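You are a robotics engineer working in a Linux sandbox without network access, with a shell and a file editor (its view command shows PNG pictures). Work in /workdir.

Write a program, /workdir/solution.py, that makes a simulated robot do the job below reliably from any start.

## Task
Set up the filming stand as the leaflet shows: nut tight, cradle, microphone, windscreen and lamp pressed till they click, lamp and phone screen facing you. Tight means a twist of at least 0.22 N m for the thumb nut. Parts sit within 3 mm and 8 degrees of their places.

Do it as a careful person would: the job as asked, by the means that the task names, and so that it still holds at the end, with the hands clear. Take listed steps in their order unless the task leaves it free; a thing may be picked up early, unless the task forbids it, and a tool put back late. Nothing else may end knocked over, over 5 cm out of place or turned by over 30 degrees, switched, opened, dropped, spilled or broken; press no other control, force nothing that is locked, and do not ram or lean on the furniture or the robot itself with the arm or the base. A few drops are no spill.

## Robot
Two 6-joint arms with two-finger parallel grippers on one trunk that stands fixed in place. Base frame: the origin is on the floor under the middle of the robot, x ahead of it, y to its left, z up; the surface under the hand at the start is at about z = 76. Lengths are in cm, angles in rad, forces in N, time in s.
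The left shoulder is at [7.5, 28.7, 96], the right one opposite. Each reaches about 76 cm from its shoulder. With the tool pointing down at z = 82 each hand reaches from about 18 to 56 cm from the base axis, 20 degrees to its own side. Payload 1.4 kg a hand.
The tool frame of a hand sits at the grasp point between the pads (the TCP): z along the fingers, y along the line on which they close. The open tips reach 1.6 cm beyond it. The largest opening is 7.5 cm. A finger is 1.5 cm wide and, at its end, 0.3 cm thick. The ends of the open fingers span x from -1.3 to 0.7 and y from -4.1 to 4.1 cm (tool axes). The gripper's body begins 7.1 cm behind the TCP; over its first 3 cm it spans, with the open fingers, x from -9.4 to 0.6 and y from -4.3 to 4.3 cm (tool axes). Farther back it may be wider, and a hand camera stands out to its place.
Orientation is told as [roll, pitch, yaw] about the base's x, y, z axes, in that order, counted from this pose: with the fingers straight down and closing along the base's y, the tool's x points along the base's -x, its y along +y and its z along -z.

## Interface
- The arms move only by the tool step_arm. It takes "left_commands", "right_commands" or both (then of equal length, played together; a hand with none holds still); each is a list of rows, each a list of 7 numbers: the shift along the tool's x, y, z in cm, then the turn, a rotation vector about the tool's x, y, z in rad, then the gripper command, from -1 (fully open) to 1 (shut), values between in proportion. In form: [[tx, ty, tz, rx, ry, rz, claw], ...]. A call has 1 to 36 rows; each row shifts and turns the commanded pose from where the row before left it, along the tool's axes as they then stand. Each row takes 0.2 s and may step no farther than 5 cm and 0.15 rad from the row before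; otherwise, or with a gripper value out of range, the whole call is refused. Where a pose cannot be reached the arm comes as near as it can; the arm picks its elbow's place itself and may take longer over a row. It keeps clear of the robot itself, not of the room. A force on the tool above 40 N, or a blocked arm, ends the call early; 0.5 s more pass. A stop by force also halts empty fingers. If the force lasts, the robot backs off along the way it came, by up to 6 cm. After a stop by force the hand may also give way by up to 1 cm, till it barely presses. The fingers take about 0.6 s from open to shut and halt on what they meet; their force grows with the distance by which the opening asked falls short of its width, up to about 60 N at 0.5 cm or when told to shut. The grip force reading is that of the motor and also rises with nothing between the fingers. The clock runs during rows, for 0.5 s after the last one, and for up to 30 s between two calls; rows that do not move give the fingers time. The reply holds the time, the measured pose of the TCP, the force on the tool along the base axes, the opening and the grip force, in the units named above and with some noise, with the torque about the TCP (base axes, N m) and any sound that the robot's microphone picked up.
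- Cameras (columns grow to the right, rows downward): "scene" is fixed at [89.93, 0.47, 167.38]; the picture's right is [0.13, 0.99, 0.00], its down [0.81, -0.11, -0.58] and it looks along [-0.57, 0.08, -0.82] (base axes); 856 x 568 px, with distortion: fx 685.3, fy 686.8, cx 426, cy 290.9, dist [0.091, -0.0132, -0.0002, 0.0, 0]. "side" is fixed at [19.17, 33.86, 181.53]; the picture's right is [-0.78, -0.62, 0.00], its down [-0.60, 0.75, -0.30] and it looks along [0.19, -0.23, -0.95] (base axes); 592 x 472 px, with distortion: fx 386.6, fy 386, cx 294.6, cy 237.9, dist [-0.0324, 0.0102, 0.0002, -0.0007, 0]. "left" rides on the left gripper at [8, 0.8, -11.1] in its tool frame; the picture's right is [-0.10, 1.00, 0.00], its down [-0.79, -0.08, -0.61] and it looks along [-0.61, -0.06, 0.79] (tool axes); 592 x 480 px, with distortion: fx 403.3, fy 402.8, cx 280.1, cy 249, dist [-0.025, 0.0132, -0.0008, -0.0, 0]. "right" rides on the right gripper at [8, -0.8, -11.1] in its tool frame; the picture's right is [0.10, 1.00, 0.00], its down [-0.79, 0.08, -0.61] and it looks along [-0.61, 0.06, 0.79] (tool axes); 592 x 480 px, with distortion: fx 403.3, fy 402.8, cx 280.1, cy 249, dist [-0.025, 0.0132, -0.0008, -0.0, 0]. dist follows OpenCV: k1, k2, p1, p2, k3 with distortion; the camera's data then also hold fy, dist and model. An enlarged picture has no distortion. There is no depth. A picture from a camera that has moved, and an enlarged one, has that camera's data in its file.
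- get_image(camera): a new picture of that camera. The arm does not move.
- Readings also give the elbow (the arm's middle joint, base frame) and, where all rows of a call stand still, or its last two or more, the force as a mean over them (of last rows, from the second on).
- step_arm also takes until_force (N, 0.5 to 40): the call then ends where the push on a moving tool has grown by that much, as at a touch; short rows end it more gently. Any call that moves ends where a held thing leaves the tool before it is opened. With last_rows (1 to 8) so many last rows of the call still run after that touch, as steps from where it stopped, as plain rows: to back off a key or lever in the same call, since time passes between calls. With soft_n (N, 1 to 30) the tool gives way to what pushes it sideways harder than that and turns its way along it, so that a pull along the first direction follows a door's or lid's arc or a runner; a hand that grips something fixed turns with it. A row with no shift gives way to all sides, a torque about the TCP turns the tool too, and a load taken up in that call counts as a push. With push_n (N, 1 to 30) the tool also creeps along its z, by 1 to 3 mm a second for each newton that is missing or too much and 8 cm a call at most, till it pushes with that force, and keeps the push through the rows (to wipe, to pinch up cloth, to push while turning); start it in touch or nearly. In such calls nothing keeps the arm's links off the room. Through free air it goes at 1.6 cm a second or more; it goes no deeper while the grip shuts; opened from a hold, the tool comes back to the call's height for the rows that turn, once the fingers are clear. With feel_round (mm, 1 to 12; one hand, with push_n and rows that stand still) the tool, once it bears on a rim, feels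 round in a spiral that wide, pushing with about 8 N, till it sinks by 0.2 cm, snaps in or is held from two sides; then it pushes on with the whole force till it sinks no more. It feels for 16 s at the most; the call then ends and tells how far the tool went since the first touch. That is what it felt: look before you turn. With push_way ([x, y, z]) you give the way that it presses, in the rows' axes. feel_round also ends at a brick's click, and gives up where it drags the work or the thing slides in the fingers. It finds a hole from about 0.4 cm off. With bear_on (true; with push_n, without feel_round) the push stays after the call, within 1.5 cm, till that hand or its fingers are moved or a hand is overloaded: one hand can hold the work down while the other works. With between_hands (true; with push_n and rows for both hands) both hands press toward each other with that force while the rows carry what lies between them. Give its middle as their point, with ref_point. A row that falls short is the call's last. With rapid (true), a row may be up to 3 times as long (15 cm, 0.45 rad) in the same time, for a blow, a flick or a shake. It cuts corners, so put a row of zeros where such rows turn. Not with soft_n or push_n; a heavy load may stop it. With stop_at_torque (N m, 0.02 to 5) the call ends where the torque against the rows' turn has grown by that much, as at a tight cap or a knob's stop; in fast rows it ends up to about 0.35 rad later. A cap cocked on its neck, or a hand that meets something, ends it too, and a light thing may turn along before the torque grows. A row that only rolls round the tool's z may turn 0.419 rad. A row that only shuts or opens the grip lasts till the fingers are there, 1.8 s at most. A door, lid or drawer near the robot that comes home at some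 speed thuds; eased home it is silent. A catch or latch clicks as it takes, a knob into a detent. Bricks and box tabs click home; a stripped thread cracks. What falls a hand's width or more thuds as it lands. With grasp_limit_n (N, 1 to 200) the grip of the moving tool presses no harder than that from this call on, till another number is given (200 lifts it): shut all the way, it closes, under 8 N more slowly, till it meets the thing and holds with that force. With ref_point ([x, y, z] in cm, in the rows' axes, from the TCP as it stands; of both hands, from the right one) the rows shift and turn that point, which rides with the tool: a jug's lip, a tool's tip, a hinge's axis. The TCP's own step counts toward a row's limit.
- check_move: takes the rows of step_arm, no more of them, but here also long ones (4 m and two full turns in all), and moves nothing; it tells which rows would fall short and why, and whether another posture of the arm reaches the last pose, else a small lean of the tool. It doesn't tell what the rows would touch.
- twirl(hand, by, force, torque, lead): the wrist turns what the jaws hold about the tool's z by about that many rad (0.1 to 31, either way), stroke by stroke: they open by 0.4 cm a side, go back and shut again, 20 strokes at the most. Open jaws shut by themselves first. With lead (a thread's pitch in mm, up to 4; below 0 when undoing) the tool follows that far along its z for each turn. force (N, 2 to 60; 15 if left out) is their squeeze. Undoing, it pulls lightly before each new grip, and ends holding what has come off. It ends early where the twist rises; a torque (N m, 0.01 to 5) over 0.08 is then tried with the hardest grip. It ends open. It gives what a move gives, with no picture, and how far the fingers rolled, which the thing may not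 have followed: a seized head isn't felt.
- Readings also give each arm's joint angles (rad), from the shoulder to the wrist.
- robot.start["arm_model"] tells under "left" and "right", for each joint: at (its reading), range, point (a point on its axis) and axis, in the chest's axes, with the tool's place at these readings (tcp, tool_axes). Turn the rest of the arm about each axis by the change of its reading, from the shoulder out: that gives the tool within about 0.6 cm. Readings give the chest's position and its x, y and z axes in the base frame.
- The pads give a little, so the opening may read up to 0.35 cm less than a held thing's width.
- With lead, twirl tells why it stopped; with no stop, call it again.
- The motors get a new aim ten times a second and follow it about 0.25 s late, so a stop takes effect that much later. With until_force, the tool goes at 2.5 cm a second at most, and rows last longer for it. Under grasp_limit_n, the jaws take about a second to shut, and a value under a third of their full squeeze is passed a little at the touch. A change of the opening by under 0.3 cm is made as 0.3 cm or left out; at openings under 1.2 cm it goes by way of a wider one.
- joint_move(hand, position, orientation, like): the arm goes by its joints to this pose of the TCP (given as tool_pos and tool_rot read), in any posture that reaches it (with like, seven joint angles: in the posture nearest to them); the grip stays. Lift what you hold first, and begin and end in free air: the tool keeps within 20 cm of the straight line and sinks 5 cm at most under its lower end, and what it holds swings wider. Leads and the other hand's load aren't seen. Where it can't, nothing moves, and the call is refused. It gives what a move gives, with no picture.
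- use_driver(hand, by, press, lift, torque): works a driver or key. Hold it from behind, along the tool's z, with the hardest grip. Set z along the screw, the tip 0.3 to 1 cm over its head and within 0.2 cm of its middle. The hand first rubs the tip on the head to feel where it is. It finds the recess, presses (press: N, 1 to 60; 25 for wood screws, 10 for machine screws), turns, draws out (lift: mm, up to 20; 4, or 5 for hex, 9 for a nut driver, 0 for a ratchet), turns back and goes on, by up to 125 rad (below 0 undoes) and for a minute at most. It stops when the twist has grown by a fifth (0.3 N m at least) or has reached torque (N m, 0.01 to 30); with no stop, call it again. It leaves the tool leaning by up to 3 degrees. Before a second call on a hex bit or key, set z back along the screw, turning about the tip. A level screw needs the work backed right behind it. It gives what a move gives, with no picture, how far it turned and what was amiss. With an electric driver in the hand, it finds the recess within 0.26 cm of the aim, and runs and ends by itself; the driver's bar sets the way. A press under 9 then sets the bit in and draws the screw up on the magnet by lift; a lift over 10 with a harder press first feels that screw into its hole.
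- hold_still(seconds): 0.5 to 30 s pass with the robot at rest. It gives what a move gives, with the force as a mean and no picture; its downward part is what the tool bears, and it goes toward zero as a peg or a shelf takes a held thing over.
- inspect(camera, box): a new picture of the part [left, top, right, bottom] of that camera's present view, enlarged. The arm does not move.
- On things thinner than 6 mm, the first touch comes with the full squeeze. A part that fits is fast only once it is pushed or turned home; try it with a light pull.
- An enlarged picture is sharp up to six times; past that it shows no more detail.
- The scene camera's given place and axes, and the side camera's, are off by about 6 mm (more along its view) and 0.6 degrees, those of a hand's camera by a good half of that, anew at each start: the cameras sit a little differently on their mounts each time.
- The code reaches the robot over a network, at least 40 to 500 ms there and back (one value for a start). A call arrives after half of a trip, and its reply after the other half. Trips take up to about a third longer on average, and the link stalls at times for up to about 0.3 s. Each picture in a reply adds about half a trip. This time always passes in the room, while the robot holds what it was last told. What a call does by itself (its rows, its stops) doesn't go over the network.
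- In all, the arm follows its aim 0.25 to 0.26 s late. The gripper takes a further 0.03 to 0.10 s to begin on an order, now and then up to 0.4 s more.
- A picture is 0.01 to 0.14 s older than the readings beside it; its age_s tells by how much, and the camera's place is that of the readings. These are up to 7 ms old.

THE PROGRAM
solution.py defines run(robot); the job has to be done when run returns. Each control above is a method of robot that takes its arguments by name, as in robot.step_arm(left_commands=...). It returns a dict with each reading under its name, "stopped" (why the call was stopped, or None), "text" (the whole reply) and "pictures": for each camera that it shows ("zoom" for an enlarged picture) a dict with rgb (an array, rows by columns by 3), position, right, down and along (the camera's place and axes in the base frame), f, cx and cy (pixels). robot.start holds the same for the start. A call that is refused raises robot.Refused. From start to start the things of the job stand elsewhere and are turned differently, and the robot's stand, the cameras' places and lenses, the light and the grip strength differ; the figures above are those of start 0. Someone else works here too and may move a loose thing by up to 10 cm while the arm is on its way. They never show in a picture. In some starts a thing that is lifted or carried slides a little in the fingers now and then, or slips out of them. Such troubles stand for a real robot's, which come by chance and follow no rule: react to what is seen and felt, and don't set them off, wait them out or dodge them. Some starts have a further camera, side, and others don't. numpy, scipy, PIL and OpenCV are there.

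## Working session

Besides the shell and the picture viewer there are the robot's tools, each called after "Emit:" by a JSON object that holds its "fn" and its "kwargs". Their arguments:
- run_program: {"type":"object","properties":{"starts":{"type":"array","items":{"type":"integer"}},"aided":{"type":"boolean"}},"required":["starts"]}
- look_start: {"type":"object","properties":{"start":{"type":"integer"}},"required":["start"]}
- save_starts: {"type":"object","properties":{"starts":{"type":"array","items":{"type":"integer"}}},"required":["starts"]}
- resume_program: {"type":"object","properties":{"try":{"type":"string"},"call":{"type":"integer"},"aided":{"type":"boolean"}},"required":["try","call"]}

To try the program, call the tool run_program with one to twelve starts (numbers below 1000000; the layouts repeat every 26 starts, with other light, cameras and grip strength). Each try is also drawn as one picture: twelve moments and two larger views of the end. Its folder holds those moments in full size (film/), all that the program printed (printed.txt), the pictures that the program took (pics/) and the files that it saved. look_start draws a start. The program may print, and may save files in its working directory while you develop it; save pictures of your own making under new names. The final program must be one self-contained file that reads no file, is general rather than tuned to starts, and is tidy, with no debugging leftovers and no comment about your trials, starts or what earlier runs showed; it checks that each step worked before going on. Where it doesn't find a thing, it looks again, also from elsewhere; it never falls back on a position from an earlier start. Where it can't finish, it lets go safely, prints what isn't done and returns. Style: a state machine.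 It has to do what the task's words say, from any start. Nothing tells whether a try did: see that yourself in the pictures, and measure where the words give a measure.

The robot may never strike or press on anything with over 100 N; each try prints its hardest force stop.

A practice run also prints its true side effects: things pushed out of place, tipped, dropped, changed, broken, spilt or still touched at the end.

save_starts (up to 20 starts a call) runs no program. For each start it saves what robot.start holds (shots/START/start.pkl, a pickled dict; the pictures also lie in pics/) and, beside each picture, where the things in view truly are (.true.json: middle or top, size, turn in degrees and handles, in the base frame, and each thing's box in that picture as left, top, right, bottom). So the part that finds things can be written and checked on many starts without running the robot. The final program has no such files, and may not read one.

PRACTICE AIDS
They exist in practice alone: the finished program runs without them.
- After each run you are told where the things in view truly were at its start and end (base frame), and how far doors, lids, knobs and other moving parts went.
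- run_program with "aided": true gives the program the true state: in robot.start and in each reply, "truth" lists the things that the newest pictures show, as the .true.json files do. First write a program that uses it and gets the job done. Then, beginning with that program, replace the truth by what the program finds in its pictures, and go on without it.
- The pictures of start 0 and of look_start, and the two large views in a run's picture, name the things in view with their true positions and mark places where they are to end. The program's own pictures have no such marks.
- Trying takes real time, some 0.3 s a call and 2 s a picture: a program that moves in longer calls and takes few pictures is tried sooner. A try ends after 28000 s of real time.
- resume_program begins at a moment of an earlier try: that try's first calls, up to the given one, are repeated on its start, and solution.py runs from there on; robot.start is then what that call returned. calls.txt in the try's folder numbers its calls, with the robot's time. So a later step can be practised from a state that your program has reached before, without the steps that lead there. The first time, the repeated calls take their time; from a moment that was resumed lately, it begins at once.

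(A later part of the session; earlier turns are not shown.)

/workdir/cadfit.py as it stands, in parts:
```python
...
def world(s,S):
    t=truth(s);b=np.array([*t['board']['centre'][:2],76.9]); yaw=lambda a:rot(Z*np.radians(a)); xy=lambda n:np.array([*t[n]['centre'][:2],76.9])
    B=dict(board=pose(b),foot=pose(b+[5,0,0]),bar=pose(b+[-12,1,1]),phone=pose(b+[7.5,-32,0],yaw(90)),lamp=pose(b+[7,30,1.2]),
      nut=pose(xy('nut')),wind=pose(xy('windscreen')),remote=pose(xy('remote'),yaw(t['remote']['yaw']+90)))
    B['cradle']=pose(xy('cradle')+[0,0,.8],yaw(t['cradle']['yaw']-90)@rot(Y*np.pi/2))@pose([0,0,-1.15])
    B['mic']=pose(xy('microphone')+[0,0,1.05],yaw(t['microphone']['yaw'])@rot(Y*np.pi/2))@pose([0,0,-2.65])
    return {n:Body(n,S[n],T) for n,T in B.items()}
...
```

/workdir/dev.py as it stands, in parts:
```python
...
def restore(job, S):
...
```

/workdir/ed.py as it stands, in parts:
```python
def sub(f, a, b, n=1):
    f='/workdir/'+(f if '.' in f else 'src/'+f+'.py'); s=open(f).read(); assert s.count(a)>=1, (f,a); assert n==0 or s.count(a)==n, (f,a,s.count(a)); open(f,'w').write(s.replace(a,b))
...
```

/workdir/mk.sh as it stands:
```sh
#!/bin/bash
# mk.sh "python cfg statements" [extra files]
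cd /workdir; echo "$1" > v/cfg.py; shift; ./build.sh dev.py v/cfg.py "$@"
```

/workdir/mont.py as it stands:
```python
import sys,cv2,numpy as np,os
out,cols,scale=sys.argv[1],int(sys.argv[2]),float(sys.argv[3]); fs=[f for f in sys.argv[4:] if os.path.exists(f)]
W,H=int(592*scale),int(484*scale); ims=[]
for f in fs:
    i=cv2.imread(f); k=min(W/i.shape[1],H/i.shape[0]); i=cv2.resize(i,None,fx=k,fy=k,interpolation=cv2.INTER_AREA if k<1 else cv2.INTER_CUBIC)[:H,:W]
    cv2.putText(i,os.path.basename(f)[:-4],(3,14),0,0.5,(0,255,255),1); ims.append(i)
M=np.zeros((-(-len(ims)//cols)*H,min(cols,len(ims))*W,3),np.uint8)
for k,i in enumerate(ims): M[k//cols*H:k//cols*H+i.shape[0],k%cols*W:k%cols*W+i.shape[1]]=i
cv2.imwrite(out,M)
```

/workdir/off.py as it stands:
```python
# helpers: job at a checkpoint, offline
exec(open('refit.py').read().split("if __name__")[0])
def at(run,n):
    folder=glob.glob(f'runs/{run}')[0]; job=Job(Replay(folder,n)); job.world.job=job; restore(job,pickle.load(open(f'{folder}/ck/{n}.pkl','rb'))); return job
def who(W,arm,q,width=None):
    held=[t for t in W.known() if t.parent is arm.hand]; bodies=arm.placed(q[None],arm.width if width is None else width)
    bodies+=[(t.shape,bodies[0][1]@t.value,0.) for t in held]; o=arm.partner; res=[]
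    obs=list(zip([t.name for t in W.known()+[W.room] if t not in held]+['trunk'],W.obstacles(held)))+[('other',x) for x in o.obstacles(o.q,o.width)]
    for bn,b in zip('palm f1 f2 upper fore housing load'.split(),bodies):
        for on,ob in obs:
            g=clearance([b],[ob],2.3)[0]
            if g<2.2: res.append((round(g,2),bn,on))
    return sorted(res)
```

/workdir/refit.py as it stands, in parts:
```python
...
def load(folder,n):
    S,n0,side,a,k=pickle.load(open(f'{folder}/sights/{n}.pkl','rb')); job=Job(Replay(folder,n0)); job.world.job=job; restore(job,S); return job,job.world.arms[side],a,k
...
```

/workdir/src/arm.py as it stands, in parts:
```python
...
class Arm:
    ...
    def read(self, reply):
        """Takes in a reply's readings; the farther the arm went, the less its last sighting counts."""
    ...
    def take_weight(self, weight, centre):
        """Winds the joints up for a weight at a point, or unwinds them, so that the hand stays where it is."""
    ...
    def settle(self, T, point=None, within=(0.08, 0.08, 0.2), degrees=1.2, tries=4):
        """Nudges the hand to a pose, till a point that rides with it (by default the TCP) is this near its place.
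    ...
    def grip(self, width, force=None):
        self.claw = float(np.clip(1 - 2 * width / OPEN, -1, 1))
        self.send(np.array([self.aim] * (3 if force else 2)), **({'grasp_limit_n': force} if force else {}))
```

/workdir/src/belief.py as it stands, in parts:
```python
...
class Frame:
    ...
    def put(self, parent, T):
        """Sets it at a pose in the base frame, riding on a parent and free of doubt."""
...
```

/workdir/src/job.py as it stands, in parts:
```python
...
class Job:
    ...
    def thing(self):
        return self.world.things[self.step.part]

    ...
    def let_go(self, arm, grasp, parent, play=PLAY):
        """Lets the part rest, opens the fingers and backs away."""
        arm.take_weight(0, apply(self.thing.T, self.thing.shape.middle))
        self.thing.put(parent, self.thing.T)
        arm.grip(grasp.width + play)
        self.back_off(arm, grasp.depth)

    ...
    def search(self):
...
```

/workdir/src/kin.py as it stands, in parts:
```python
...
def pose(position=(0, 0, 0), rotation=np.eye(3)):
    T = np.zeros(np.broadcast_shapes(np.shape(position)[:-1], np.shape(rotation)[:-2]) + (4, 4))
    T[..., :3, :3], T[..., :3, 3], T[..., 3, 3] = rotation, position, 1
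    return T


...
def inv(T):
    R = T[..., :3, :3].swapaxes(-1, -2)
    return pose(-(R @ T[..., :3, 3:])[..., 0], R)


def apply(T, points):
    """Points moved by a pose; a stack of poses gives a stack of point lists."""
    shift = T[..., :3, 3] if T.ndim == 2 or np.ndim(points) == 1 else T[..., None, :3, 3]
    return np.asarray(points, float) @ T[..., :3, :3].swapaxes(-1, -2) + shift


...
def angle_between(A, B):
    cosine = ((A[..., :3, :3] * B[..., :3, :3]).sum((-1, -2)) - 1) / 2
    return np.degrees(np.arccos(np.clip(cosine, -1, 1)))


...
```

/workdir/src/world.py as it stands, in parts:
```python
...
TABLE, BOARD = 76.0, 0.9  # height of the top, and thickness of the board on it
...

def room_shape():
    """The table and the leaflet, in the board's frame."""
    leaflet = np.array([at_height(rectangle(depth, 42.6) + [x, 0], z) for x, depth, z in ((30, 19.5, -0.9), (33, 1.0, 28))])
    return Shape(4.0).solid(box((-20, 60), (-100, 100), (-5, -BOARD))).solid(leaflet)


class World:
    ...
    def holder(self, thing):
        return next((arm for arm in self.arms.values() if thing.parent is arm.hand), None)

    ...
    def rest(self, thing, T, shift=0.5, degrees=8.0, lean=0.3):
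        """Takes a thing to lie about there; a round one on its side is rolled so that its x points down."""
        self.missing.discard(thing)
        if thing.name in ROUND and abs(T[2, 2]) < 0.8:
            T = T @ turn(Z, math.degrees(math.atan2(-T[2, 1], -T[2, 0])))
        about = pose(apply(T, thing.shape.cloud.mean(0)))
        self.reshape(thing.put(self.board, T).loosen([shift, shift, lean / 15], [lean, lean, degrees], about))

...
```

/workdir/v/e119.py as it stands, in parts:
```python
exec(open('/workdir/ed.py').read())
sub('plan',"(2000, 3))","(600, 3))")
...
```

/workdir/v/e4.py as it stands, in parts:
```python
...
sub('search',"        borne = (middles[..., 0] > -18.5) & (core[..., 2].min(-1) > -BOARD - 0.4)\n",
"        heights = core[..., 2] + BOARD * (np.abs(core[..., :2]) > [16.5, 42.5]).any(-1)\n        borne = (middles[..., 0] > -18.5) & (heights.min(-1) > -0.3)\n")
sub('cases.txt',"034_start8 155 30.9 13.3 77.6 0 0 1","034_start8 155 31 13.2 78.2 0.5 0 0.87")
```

```bash
cd /workdir && cat bench.py pb.sh par.sh ed.py; wc -l cases.txt; tail -5 cases.txt; sed -n 1,30p refit.py
```

```text
# bench.py [case numbers] : the finder on recorded searches
exec(open('off.py').read())
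CFG['overlays']=False; out=lambda *a: None
CASES=[l.split() for l in open('cases.txt') if l.strip() and l[0]!='#']
class Album:
    """serves the recorded pictures of a search's first lookout; enlargements are recorded ones where they fit, else crops"""
    def __init__(s,folder,n):
        s.folder,s.n,s.start,s.Refused=folder,n,pickle.load(open(f'{folder}/start.pkl','rb')),Exception
        ns=sorted(int(f[:-4]) for f in os.listdir(f'{folder}/raw')); ns=[k for k in ns if k>n]; ns=[k for i,k in enumerate(ns) if k==ns[0]+i]
        P=[pickle.load(open(f'{folder}/raw/{k}.pkl','rb')) for k in ns]
        for p in P: p['rgb']=cv2.imdecode(p['rgb'],1)
        full=[p for p in P if 'dist' in p]; s.zooms=[p for p in P if 'dist' not in p]; s.full={}
        for p in full:
            h=p['rgb'].shape[0]; name='scene' if h==568 else 'side' if h==472 else 'right' if 'left' in s.full else 'left'
            s.full.setdefault(name,p)
    def get_image(s,camera): return dict(pictures={camera:s.full[camera]})
    def inspect(s,camera,box):
        p=s.full[camera]; x0,y0,x1,y1=box
        for z in s.zooms:
            if length(np.subtract(z['position'],p['position']))<0.1:
                k=z['f']/p['f']; h,w=z['rgb'].shape[:2]; a,b=p['cx']-z['cx']/k,p['cy']-z['cy']/k; m=0.2*(y1-y0)
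                if a<x0+m and b<y0+m and a+w/k>x1-m and b+h/k>y1-m: return dict(pictures=dict(zoom=z))
        v=View(p,None); K=lambda fy: np.array([[v.f,0,v.centre[0]],[0,fy,v.centre[1]],[0,0,1]])
        im=cv2.undistort(p['rgb'],K(p['fy']),np.array(p['dist'],float),None,K(v.f)); k=p['rgb'].shape[1]/(x1-x0)
        im=cv2.warpAffine(im,np.array([[k,0,-k*x0+(k-1)/2],[0,k,-k*y0+(k-1)/2]]),p['rgb'].shape[1::-1],flags=cv2.INTER_CUBIC)
        return dict(pictures=dict(zoom=dict(rgb=im,f=v.f*k,cx=(p['cx']-x0)*k,cy=(p['cy']-y0)*k)))
def stand(job,album):
    W=job.world; W.robot=album
    for h,a in W.arms.items():
        mount=inv(a.read_pose(album.start))@camera_pose(album.start['pictures'][h]); T=camera_pose(album.full[h])@inv(mount)
        a.read({h+'_tool_pos':T[:3,3],h+'_tool_rot':Rotation.from_matrix(T[:3,:3]@TOOL_DOWN).as_euler('xyz'),h+'_grip_width':a.width if '034' not in album.folder and album.folder<'runs/034' else 7.5,h+'_wrist_force':[0,0,0],h+'_ft_torque':[0,0,0]})
def case(k):
    run,n,*rest=CASES[k]; n=int(n); folder=f'runs/{run}'; cks=sorted(int(f[:-4]) for f in os.listdir(f'{folder}/ck'))
    job=at(run,cks[1]); W=job.world; stand(job,Album(folder,0))
    for name in W.fixed: W.first_views[name]=Remainder(W,W.take(name)).logs
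    states=[l.split() for l in open(f'{folder}/log.txt') if l.startswith('== ')]
    part=[s[2] for s in states if int(s[1])==n and s[3]=='search'][0]
    picks=[int(s[1]) for s in states if int(s[1])<n and s[2]==part and s[3]=='pick']; picked=[]
    if picks: restore(job,pickle.load(open(f'{folder}/ck/{picks[-1]}.pkl','rb'))); picked=[W.things[part].T]
    restore(job,pickle.load(open(f'{folder}/ck/{n}.pkl','rb'))); stand(job,Album(folder,n)); job.picked_at=picked
    return job,W.things[part],np.array(rest[:6],float)
_run=Search.run
if __name__=='__main__':
    cv2.setNumThreads(1)
    for k in map(int,sys.argv[1:]):
        if k>=len(CASES): continue
        job,thing,want=case(k); W=job.world; t=time.process_time(); last=thing.T
        job.park=lambda *a: None
        for a in W.arms.values(): a.grip=lambda *a: None
        L=LOOKOUTS[:]; del LOOKOUTS[1:]; res=[]; Search.run=lambda S: res.append(_run(S))
        try: job.search()
        except Setback: pass
        LOOKOUTS[:]=L; s,T=res[0][thing][0]; m=apply(T,thing.shape.middle)
        up=T[2,:3] if thing.name not in ('microphone','nut','windscreen') else np.r_[want[3:5],T[2,2]]
        ok=length(m-want[:3])<1.2 and length(up-want[3:])<0.35 and thing not in W.missing
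        print(k,*CASES[k][:2],thing.name[:5],'ok ' if ok else 'BAD',f'{s:.2f}',m.round(1),T[2,:3].round(1),'z',T[:3,2].round(1),f'from {apply(last,thing.shape.middle).round()} {angle_between(last,T):.0f}deg {time.process_time()-t:.0f}s',flush=True)
#!/bin/bash
export OMP_NUM_THREADS=1 OPENBLAS_NUM_THREADS=1
N=$(grep -c . cases.txt); L=${@:-$(seq 0 $((N-1)))}; A=$(echo $L | tr ' ' '\n' | sed -n '1~2p'); B=$(echo $L | tr ' ' '\n' | sed -n '2~2p')
(python3 ${S:-bench.py} $A > v/o1.txt 2>&1 & python3 ${S:-bench.py} $B > v/o2.txt 2>&1; wait); cat v/o1.txt v/o2.txt | sort -s -n -k1,1
#!/bin/bash
export OMP_NUM_THREADS=1 OPENBLAS_NUM_THREADS=1
(timeout 560 python3 "$@" $(seq 0 12) > v/o1.txt 2>&1 &  timeout 560 python3 "$@" $(seq 13 25) > v/o2.txt 2>&1; wait); cat v/o1.txt v/o2.txt
def sub(f, a, b, n=1):
    f='/workdir/'+(f if '.' in f else 'src/'+f+'.py'); s=open(f).read(); assert s.count(a)>=1, (f,a); assert n==0 or s.count(a)==n, (f,a,s.count(a)); open(f,'w').write(s.replace(a,b))
def redef(f, name, text):
    """replace a def (method or function) by new text"""
    import re
    f='/workdir/'+(f if '.' in f else 'src/'+f+'.py'); L=open(f).read().split('\n')
    idx=[i for i,l in enumerate(L) if re.match(r'\s*(def|class) '+name+r'\b',l) and (len(l)-len(l.lstrip()))==(len(text)-len(text.lstrip(' ')))]
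    assert len(idx)==1,(name,idx); i=idx[0]; ind=len(L[i])-len(L[i].lstrip()); j=i+1
    while j<len(L) and (not L[j].strip() or len(L[j])-len(L[j].lstrip())>ind): j+=1
    while not L[j-1].strip(): j-=1
    open(f,'w').write('\n'.join(L[:i]+text.rstrip('\n').split('\n')+L[j:]))
34 cases.txt
034_start8 12 29.3 37.1 78.6 0 0 1
034_start8 99 43 36.9 77.6 -1 0 0
034_start8 155 31 13.2 78.2 0.5 0 0.87
034_start8 258 49.4 -25.4 77.8 1 0 -0.25
034_start0 175 34.8 7.4 78.4 -1 0 0
# refit.py run n... : replays Job.sight offline; overlays to v/ov
exec(open('tools.py').read())
_d=open('dev.py').read(); exec(_d[:_d.index('_sight = Job.sight')].replace("def overlay(","def overlay2(").replace("overlay(v, W","overlay2(v, W").replace("'ov'","'v/ov'").replace("f'ov/","f'v/ov/"))
out=print
class Replay:
    def __init__(s,folder,n): s.folder,s.n,s.start,s.Refused=folder,n,pickle.load(open(f'{folder}/start.pkl','rb')),Exception
    def pic(s):
        s.n+=1; p=pickle.load(open(f'{s.folder}/raw/{s.n}.pkl','rb')); p['rgb']=cv2.imdecode(p['rgb'],1); return p
    def inspect(s,camera,box): return dict(pictures=dict(zoom=s.pic()))
    def get_image(s,camera): return dict(pictures={camera:s.pic()})
def load(folder,n):
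    S,n0,side,a,k=pickle.load(open(f'{folder}/sights/{n}.pkl','rb')); job=Job(Replay(folder,n0)); job.world.job=job; restore(job,S); return job,job.world.arms[side],a,k
if __name__=='__main__':
    folder=glob.glob(f'runs/{sys.argv[1]}*')[0]
    for n in sys.argv[2:]:
        job,arm,a,k=load(folder,n); job.move=Move(Hold(arm,Grasp(pose(),0,0)),None,0,None)
        try: job.sight(arm,*a,**k)
        except Setback: pass
```

```bash
cd /workdir && cat > t48.py <<'E'
exec(open('off.py').read())
import re
for folder in sorted(sum((glob.glob(f'runs/{p}*') for p in sys.argv[1:]),[])):
    run=os.path.basename(folder)
    if not os.path.exists(f'{folder}/log.txt') or not os.path.exists(f'{folder}/raw'): continue
    L=open(f'{folder}/log.txt').read().split('\n'); job=None
    st=[(int(m[1]),m[2],m[3],i) for i,l in enumerate(L) if (m:=re.match(r'== (\d+) (\S+) (\w+)',l))]
    for j,s in enumerate(st):
        if s[2]=='search' and [x[2] for x in st[j+1:j+4]]==['plan','pick','plan']:
            ns=sorted(int(f[:-4]) for f in os.listdir(f'{folder}/sights')); ns=[n for n in ns if st[j+2][0]<n<=st[j+3][0]]
            job=job or at(run,s[0]); t=job.world.things[s[1]]; T=None; held=False
            for n in ns:
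                restore(job,pickle.load(open(f'{folder}/sights/{n}.pkl','rb'))[0])
                if job.world.holder(t): held=True
                else: T=t.T
            if held: print(run,s[0],*apply(T,t.shape.middle).round(1),*T[2,:3].round(2))
E
python3 t48.py 05 06 > v/newcases.txt; cat v/newcases.txt; df -h /workdir | tail -1
```

```text
050_start101 55 39.5 -18.0 77.3 -0.0 -0.0 1.0
050_start104 13 42.7 -28.1 77.4 0.0 -0.01 1.0
050_start104 48 36.3 -24.1 77.3 -0.0 -0.01 1.0
050_start106 30 44.4 11.3 79.2 -0.01 0.15 0.99
053_start102 19 28.6 -32.9 77.7 0.01 0.01 1.0
054_start111 460 41.0 8.8 77.2 -1.0 0.0 0.0
054_start114 397 64.4 -25.6 77.3 -1.0 0.0 0.01
054_start116 106 38.3 -27.6 77.4 -0.01 -0.01 1.0
054_start120 329 28.9 -1.2 77.0 -0.91 -0.02 0.41
055_start122 130 40.0 -2.3 79.5 -0.19 0.09 0.98
055_start123 485 36.2 -6.2 77.4 -1.0 -0.0 0.0
055_start125 437 38.8 7.0 77.4 -1.0 0.0 -0.0
055_start126 337 31.0 -24.7 77.6 -1.0 -0.0 -0.0
055_start129 97 33.2 -16.3 77.4 0.0 0.01 1.0
056_start143 54 52.4 -11.5 77.5 -1.0 -0.0 0.0
056_start145 423 36.2 -34.1 77.5 -1.0 0.01 -0.02
056_start149 86 34.9 -5.7 78.3 -0.01 0.0 1.0
056_start150 81 30.2 -1.7 78.1 -0.01 -0.0 1.0
056_start150 472 33.2 13.4 78.6 -0.01 -0.0 1.0
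058_start153 430 31.1 -7.0 77.4 -1.0 -0.0 -0.01
058_start161 273 40.6 1.5 77.5 -1.0 -0.01 -0.0
058_start162 112 38.1 -21.3 77.5 -0.01 -0.0 1.0
058_start163 13 52.1 -34.8 77.5 -0.01 0.0 1.0
058_start165 86 68.2 -27.7 76.3 -0.0 -0.0 1.0
058_start165 201 36.0 3.9 78.3 -0.02 -0.0 1.0
062_start176 14 30.0 -37.3 77.5 -0.01 0.0 1.0
062_start176 391 31.2 -5.7 77.6 -1.0 0.01 -0.01
062_start177 368 40.4 -22.8 77.4 -1.0 0.0 0.01
062_start181 86 34.9 -14.4 77.4 -0.0 0.01 1.0
062_start182 10 51.2 -29.5 77.4 -0.0 0.0 1.0
062_start182 45 31.8 -24.3 76.8 -0.01 -0.01 1.0
/dev/vda        252G   31G   51G  38% /
```

```bash
cd /workdir && cut -d' ' -f1,2 cases.txt > v/have.txt; grep -v -F -f v/have.txt v/newcases.txt >> cases.txt; wc -l cases.txt; python3 - <<'E'
exec(open('/workdir/ed.py').read())
sub('bench.py',"""'z',T[:3,2].round(1),f'from {apply(last,thing.shape.middle).round()} {angle_between(last,T):.0f}deg""","""f'low {apply(inv(W.board.T)@T,thing.shape.cloud)[:,2].min():+.2f} err {(m-want[:3]).round(1)}""")
E
time ./pb.sh > v/bench_before.txt; cat v/bench_before.txt | sed 's/_start/_/; s/  */ /g'
```

```text
65 cases.txt
0 031_12 106 nut ok 0.77 [ 52.4 -17.5 77.4] [-0. 0. 1.] low +0.03 err [ 0. -0. 0.] 12s
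1 031_15 294 cradl ok 0.63 [ 33.3 -27.3 77.4] [-1. 0. 0.] low -0.02 err [-0. 0. -0.] 14s
2 031_15 340 cradl ok 0.73 [ 49.5 -14.5 77.3] [-1. 0. 0.] low +0.03 err [-0.1 0. 0. ] 12s
3 031_17 824 lamp ok 0.63 [62.6 26.3 77.6] [-1. 0. 0.] low -0.06 err [ 0. -0.3 -0. ] 17s
4 031_17 957 lamp ok 0.63 [65.1 44.7 77.6] [-1. 0.1 -0.1] low -0.61 err [ 0. -0. 0.] 14s
5 031_21 298 cradl ok 0.77 [ 40.6 -25.5 77.3] [-1. -0. 0.] low +0.02 err [-0. 0. 0.] 12s
6 031_9 873 lamp ok 0.67 [52.2 6.5 95.3] [-0. -0. 1.] low +9.16 err [-0. -0. 0.] 13s
7 033_18 46 remot ok 0.87 [ 35.5 -21.2 77.8] [-0. 0. 1.] low +0.05 err [ 0. 0. -0.] 12s
8 033_18 159 nut ok 0.79 [ 36.3 -16.1 77.7] [-0. 0. 1.] low -0.02 err [ 0. -0. -0.] 11s
9 033_20 79 bar ok 0.75 [30.4 -1.4 78. ] [-0. -0. 1.] low +0.99 err [ 0.4 -0.4 -0.4] 12s
10 033_23 312 cradl ok 0.62 [31.4 -7.5 77.3] [-1. -0. -0.] low -0.03 err [-0. 0. 0.] 14s
11 033_29 288 cradl ok 0.52 [ 42.9 -40.8 77.4] [-1. -0. -0.] low -0.22 err [-0. -0. -0.] 15s
12 033_35 603 lamp ok 0.66 [52.6 6.7 95.4] [-0. -0. 1.] low +9.22 err [0. 0. 0.] 14s
13 034_0 19 winds ok 0.84 [33.5 38.3 78.8] [-0. 0. 1.] low +0.00 err [ 0. -0. -0.] 9s
14 034_0 69 micro ok 0.72 [44.2 27.7 77.8] [-1. -0. -0.] low +0.05 err [-0. -0. -0.] 12s
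15 034_0 122 bar ok 0.86 [34.8 7.4 77.9] [-0.5 -0. 0.9] low -0.01 err [ 0. 0. -0.] 11s
16 034_0 285 phone ok 0.69 [ 50.4 -22.3 83.9] [-0. 0. 1.] low +0.00 err [ 0. 0. -0.1] 10s
17 034_10 68 micro ok 0.42 [48.4 26.2 77.7] [-1. -0. 0.] low -0.01 err [-0. -0. -0.1] 29s
18 034_10 265 bar ok 0.80 [39. 0.4 77.6] [ 0.1 -0.1 1. ] low -0.77 err [-0. 0. 0.] 14s
19 034_10 373 phone ok 0.68 [ 60.4 -32.1 84. ] [-0. 0. 1.] low +0.08 err [0. 0. 0.3] 16s
20 034_18 72 micro ok 0.69 [35.7 23.8 77.8] [-1. 0. -0.] low +0.06 err [0. 0.1 0. ] 13s
21 034_18 146 bar ok 0.72 [25.1 -0.8 78.3] [-0. 0. 1.] low +0.99 err [-0. -0. 0.] 11s
22 034_3 69 micro ok 0.69 [47.1 18.9 78.1] [-1. -0. -0.] low +0.06 err [ 0. -0. 0.] 14s
23 034_3 95 micro ok 0.53 [53.3 14.1 78.1] [-1. -0. -0.] low +0.08 err [-0. 0. -0.] 16s
24 034_3 175 bar ok 0.81 [33.7 -2. 78. ] [-0.5 0. 0.9] low +0.00 err [ 0. -0. 0.] 16s
25 034_3 344 phone ok 0.47 [ 51.5 -34. 78.9] [ 1. 0. -0.3] low +0.10 err [ 0.1 0.1 -0.3] 22s
26 034_7 25 winds ok 0.56 [40.6 33.9 78.8] [-0. 0. 1.] low +0.01 err [0. 0. 0.] 15s
27 034_7 135 bar ok 0.74 [36.7 3.3 78.3] [ 0. -0. 1.] low +0.98 err [0. 0. 0.] 14s
28 034_7 211 phone ok 0.73 [ 55.4 -27.3 84.1] [-0. 0. 1.] low +0.05 err [ 0. 0. -0.1] 11s
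29 034_8 12 winds ok 0.53 [29.4 37. 78.4] [-0. 0.1 1. ] low -0.58 err [ 0.1 -0.1 -0.2] 12s
30 034_8 99 micro ok 0.54 [43. 36.9 77.6] [-1. -0. -0.] low +0.04 err [-0. 0. 0.] 17s
31 034_8 155 bar ok 0.55 [31. 13.2 78.2] [0.5 0. 0.9] low +0.49 err [0. 0. 0.] 24s
32 034_8 258 phone ok 0.49 [ 49.4 -25.5 77.6] [ 1. -0. -0.2] low -0.75 err [-0. -0.1 -0.2] 25s
33 034_0 175 bar ok 0.73 [35.3 7.2 78.2] [-1. -0. -0.] low -0.02 err [ 0.5 -0.2 -0.2] 16s
34 050_101 55 remot ok 0.84 [ 39.5 -18. 77.3] [-0. 0. 1.] low +0.06 err [-0. -0. 0.] 11s
35 050_104 13 remot ok 0.79 [ 42.7 -28.1 77.4] [-0. 0. 1.] low +0.08 err [0. 0. 0.] 13s
36 050_104 48 remot ok 0.87 [ 36.3 -24.1 77.4] [0. 0. 1.] low +0.06 err [-0. 0. 0.1] 11s
37 050_106 30 remot ok 0.90 [44.3 11.4 79.3] [-0. 0.2 1. ] low +1.47 err [-0.1 0.1 0.1] 14s
38 053_102 19 remot ok 0.83 [ 28.7 -32.9 77.6] [0. 0. 1.] low +0.10 err [ 0.1 0. -0.1] 12s
39 054_111 460 cradl ok 0.72 [41. 8.9 76.9] [-1. 0. 0.] low -0.24 err [ 0. 0.1 -0.3] 10s
40 054_114 397 cradl ok 0.53 [ 64.5 -25.6 77.3] [-1. -0. -0.] low +0.00 err [ 0.1 0. -0. ] 14s
41 054_116 106 nut ok 0.70 [ 38.3 -27.6 77.4] [-0. -0. 1.] low -0.02 err [-0. -0. -0.] 11s
42 054_120 329 cradl BAD 0.69 [29. -1.2 77. ] [0.9 0. 0.4] low -0.97 err [ 0.1 -0. 0. ] 14s
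43 055_122 130 remot ok 0.90 [40. -2.3 79.5] [-0.2 0.1 1. ] low +1.48 err [-0. -0. -0.] 15s
44 055_123 485 cradl ok 0.86 [35.7 -6.1 77.4] [-1. -0. 0.] low +0.01 err [-0.5 0.1 0. ] 12s
45 055_125 437 cradl ok 0.69 [39. 6.8 77.6] [-1. -0. -0.] low +0.15 err [ 0.2 -0.2 0.2] 12s
46 055_126 337 cradl ok 0.78 [ 31. -24.7 77.5] [-1. -0. -0.] low -0.01 err [-0. 0. -0.1] 12s
47 055_129 97 nut ok 0.71 [ 33.3 -16.2 77.4] [-0. -0. 1.] low -0.02 err [0.1 0.1 0. ] 11s
48 056_143 54 cradl ok 0.74 [ 52.4 -11.5 77.6] [-1. 0. 0.] low +0.03 err [-0. 0. 0.1] 12s
49 056_145 423 cradl ok 0.77 [ 36.5 -34.2 77.9] [-1. -0. 0.] low +0.43 err [ 0.3 -0.1 0.4] 10s
50 056_149 86 bar ok 0.80 [34.9 -5.7 78.3] [ 0. -0. 1.] low +0.93 err [ 0. 0. -0.] 14s
51 056_150 81 bar ok 0.69 [30.2 -1.7 78.1] [ 0. -0. 1.] low +0.97 err [ 0. -0. -0.] 12s
52 056_150 472 winds ok 0.85 [33.2 13.4 78.6] [-0. -0. 1.] low +0.01 err [-0. -0. 0.] 12s
53 058_153 430 cradl ok 0.72 [31.1 -7. 77.4] [-1. -0. -0.] low +0.01 err [0. 0. 0.] 10s
54 058_161 273 cradl ok 0.64 [40.6 1.4 77.4] [-1. -0. -0.] low +0.01 err [ 0. -0.1 -0.1] 16s
55 058_162 112 nut ok 0.69 [ 38.1 -21.3 77.4] [-0. -0. 1.] low -0.05 err [-0. -0. -0.1] 12s
56 058_163 13 remot ok 0.81 [ 52.2 -34.9 77.3] [0. 0. 1.] low -0.11 err [ 0.1 -0.1 -0.2] 10s
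57 058_165 86 remot ok 0.82 [ 68.2 -27.8 76.4] [0. 0. 1.] low -0.73 err [-0. -0.1 0.1] 10s
58 058_165 201 bar ok 0.80 [36. 4. 78.3] [0. 0. 1.] low +0.98 err [ 0. 0.1 -0. ] 15s
59 062_176 14 remot ok 0.84 [ 30.1 -37.3 77.2] [-0. 0. 1.] low -0.16 err [ 0.1 0. -0.3] 10s
60 062_176 391 cradl ok 0.69 [31.2 -5.6 77.6] [-1. 0. -0.] low +0.00 err [ 0. 0.1 -0. ] 13s
61 062_177 368 cradl ok 0.78 [ 40.4 -22.9 77.4] [-1. 0. 0.] low -0.01 err [ 0. -0.1 0. ] 13s
62 062_181 86 nut ok 0.75 [ 34.9 -14.3 77.5] [-0. -0. 1.] low -0.02 err [0. 0.1 0.1] 13s
63 062_182 10 remot ok 0.80 [ 51.2 -29.5 77.4] [ 0. -0. 1.] low +0.05 err [0. 0. 0.] 11s
64 062_182 45 remot ok 0.44 [ 32. -24.3 76.9] [-0. -0. 1.] low -0.50 err [0.2 0. 0.1] 11s
real	7m35.245s
user	14m45.704s
sys	0m9.052s
```

```bash
cd /workdir && cat > v/e123.py <<'E'
exec(open('/workdir/ed.py').read())
sub('world','''def room_shape():''','''def over_ground(points):
    """The heights of points in the board's frame over the board or, beside it, over the table."""
    return points[..., 2] + BOARD * (np.abs(points[..., :2]) > [16.5, 42.5]).any(-1)


def room_shape():''')
sub('world','''        """Takes a thing to lie about there; a round one on its side is rolled so that its x points down."""
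        self.missing.discard(thing)
''','''        """Takes a thing to lie about there, on the ground if that is near; a round one on its side has its x down."""
        self.missing.discard(thing)
        gap = over_ground(apply(inv(self.board.T) @ T, thing.shape.cloud)).min()
        T = pose(-gap * (gap < 0.65) * Z) @ T
''')
sub('search','''        heights = core[..., 2] + BOARD * (np.abs(core[..., :2]) > [16.5, 42.5]).any(-1)
        borne = (middles[..., 0] > -18.5) & (heights.min(-1) > -0.3)
''','''        borne = (middles[..., 0] > -18.5) & (over_ground(core).min(-1) > -0.3)
''')
sub('job','''        """Lets the part rest, opens the fingers and backs away."""
        arm.take_weight(0, apply(self.thing.T, self.thing.shape.middle))
        self.thing.put(parent, self.thing.T)
        arm.grip(grasp.width + play)
''','''        """Lets the part rest, opens the fingers, centres them on it so that neither drags it, and backs away."""
        arm.take_weight(0, apply(self.thing.T, self.thing.shape.middle))
        self.thing.put(parent, self.thing.T)
        held = arm.hand.T
        arm.grip(grasp.width + play)
        arm.settle(held, within=0.15, degrees=2, tries=1)
''')
E
python3 v/e123.py && ./mk.sh pass && head -12 tools.py && time ./pb.sh > v/bench_after.txt; python3 - <<'E'
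import re
A=open('/workdir/v/bench_before.txt').read().split('\n'); B=open('/workdir/v/bench_after.txt').read().split('\n')
for a,b in zip(A,B):
    if not a: continue
    f=lambda l:(l.split()[4],float(l.split()[5]),float(re.search(r'low (\S+)',l)[1]))
    if f(a)[0]!=f(b)[0] or abs(f(a)[1]-f(b)[1])>0.03 or abs(f(a)[2]-f(b)[2])>0.2: print(re.sub(' +',' ',a)); print('   ',re.sub(' +',' ',b))
E
```

```text
import pickle,json,glob,os,sys,time
ORDER='head kin shape parts hand grasp belief vision arm world plan search job'.split()
for _f in ORDER:
    if os.path.exists(f'/workdir/src/{_f}.py'): exec(compile(open(f'/workdir/src/{_f}.py').read(),f'src/{_f}.py','exec'))
np.set_printoptions(precision=2,suppress=True,linewidth=170)
def overlay(view,bodies,others=(),scale=1,flip=False,gamma=0.7):
    im=cv2.resize((255*(np.clip(view.rgb,0,255)/255)**gamma).astype(np.uint8)[:,:,::-1],None,fx=scale,fy=scale,interpolation=cv2.INTER_CUBIC).copy()
    for b in bodies:
        o=Outline(view,b,others or bodies,4.0)
        if len(o)<2: continue
        o.place().candidates(4); g,t=o.misfit(1.8)
        for p,tt in zip(o.uv,t):
11 033_start29 288 cradl ok 0.52 [ 42.9 -40.8 77.4] [-1. -0. -0.] low -0.22 err [-0. -0. -0.] 15s
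    11 033_start29 288 cradl ok 0.56 [ 42.9 -40.8 77.4] [-1. -0. -0.] low -0.19 err [-0. -0. 0.] 16s
29 034_start8 12 winds ok 0.53 [29.4 37. 78.4] [-0. 0.1 1. ] low -0.58 err [ 0.1 -0.1 -0.2] 12s
    29 034_start8 12 winds ok 0.54 [29.3 37.1 78.6] [0. 0. 1.] low -0.35 err [ 0. 0. -0.] 12s
31 034_start8 155 bar ok 0.55 [31. 13.2 78.2] [0.5 0. 0.9] low +0.49 err [0. 0. 0.] 24s
    31 034_start8 155 bar BAD 0.55 [31. 13.2 78.2] [-0.5 0. -0.9] low +0.43 err [-0. 0. 0.] 33s
56 058_start163 13 remot ok 0.81 [ 52.2 -34.9 77.3] [0. 0. 1.] low -0.11 err [ 0.1 -0.1 -0.2] 10s
    56 058_start163 13 remot ok 0.86 [ 52.1 -34.8 77.7] [-0. -0. 1.] low +0.22 err [-0. 0. 0.2] 10s
real	8m1.805s
user	15m17.722s
sys	0m8.840s
```

```bash
cd /workdir && grep "^64" v/bench_after.txt; ls runs/062_start182/ov | head -40 | tr '\n' ' '; python3 mont.py v/m.png 4 0.62 runs/062_start182/ov/005[0-6]*
```

```text
64 062_start182 45 remot ok  0.44 [ 32.  -24.3  77. ] [-0. -0.  1.] low -0.45 err [0.2 0.  0.2] 11s
0006_left.jpg 0006_right.jpg 0006_scene.jpg 0006_side.jpg 0010_right.jpg 0010_side.jpg 0019_left.jpg 0019_right.jpg 0019_scene.jpg 0019_side.jpg 0021_right.jpg 0021_side.jpg 0026_right.jpg 0026_scene.jpg 0029_right.jpg 0031_right.jpg 0035_right.jpg 0035_scene.jpg 0037_right.jpg 0054_left.jpg 0054_right.jpg 0054_scene.jpg 0054_side.jpg 0056_right.jpg 0056_side.jpg 0061_left.jpg 0061_right.jpg 0063_left.jpg 0065_left.jpg 0065_right.jpg 0068_left.jpg 0070_left.jpg 0070_right.jpg 0077_left.jpg 0077_right.jpg 0083_left.jpg 0083_right.jpg 0089_left.jpg 0089_right.jpg 0089_side.jpg 
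```

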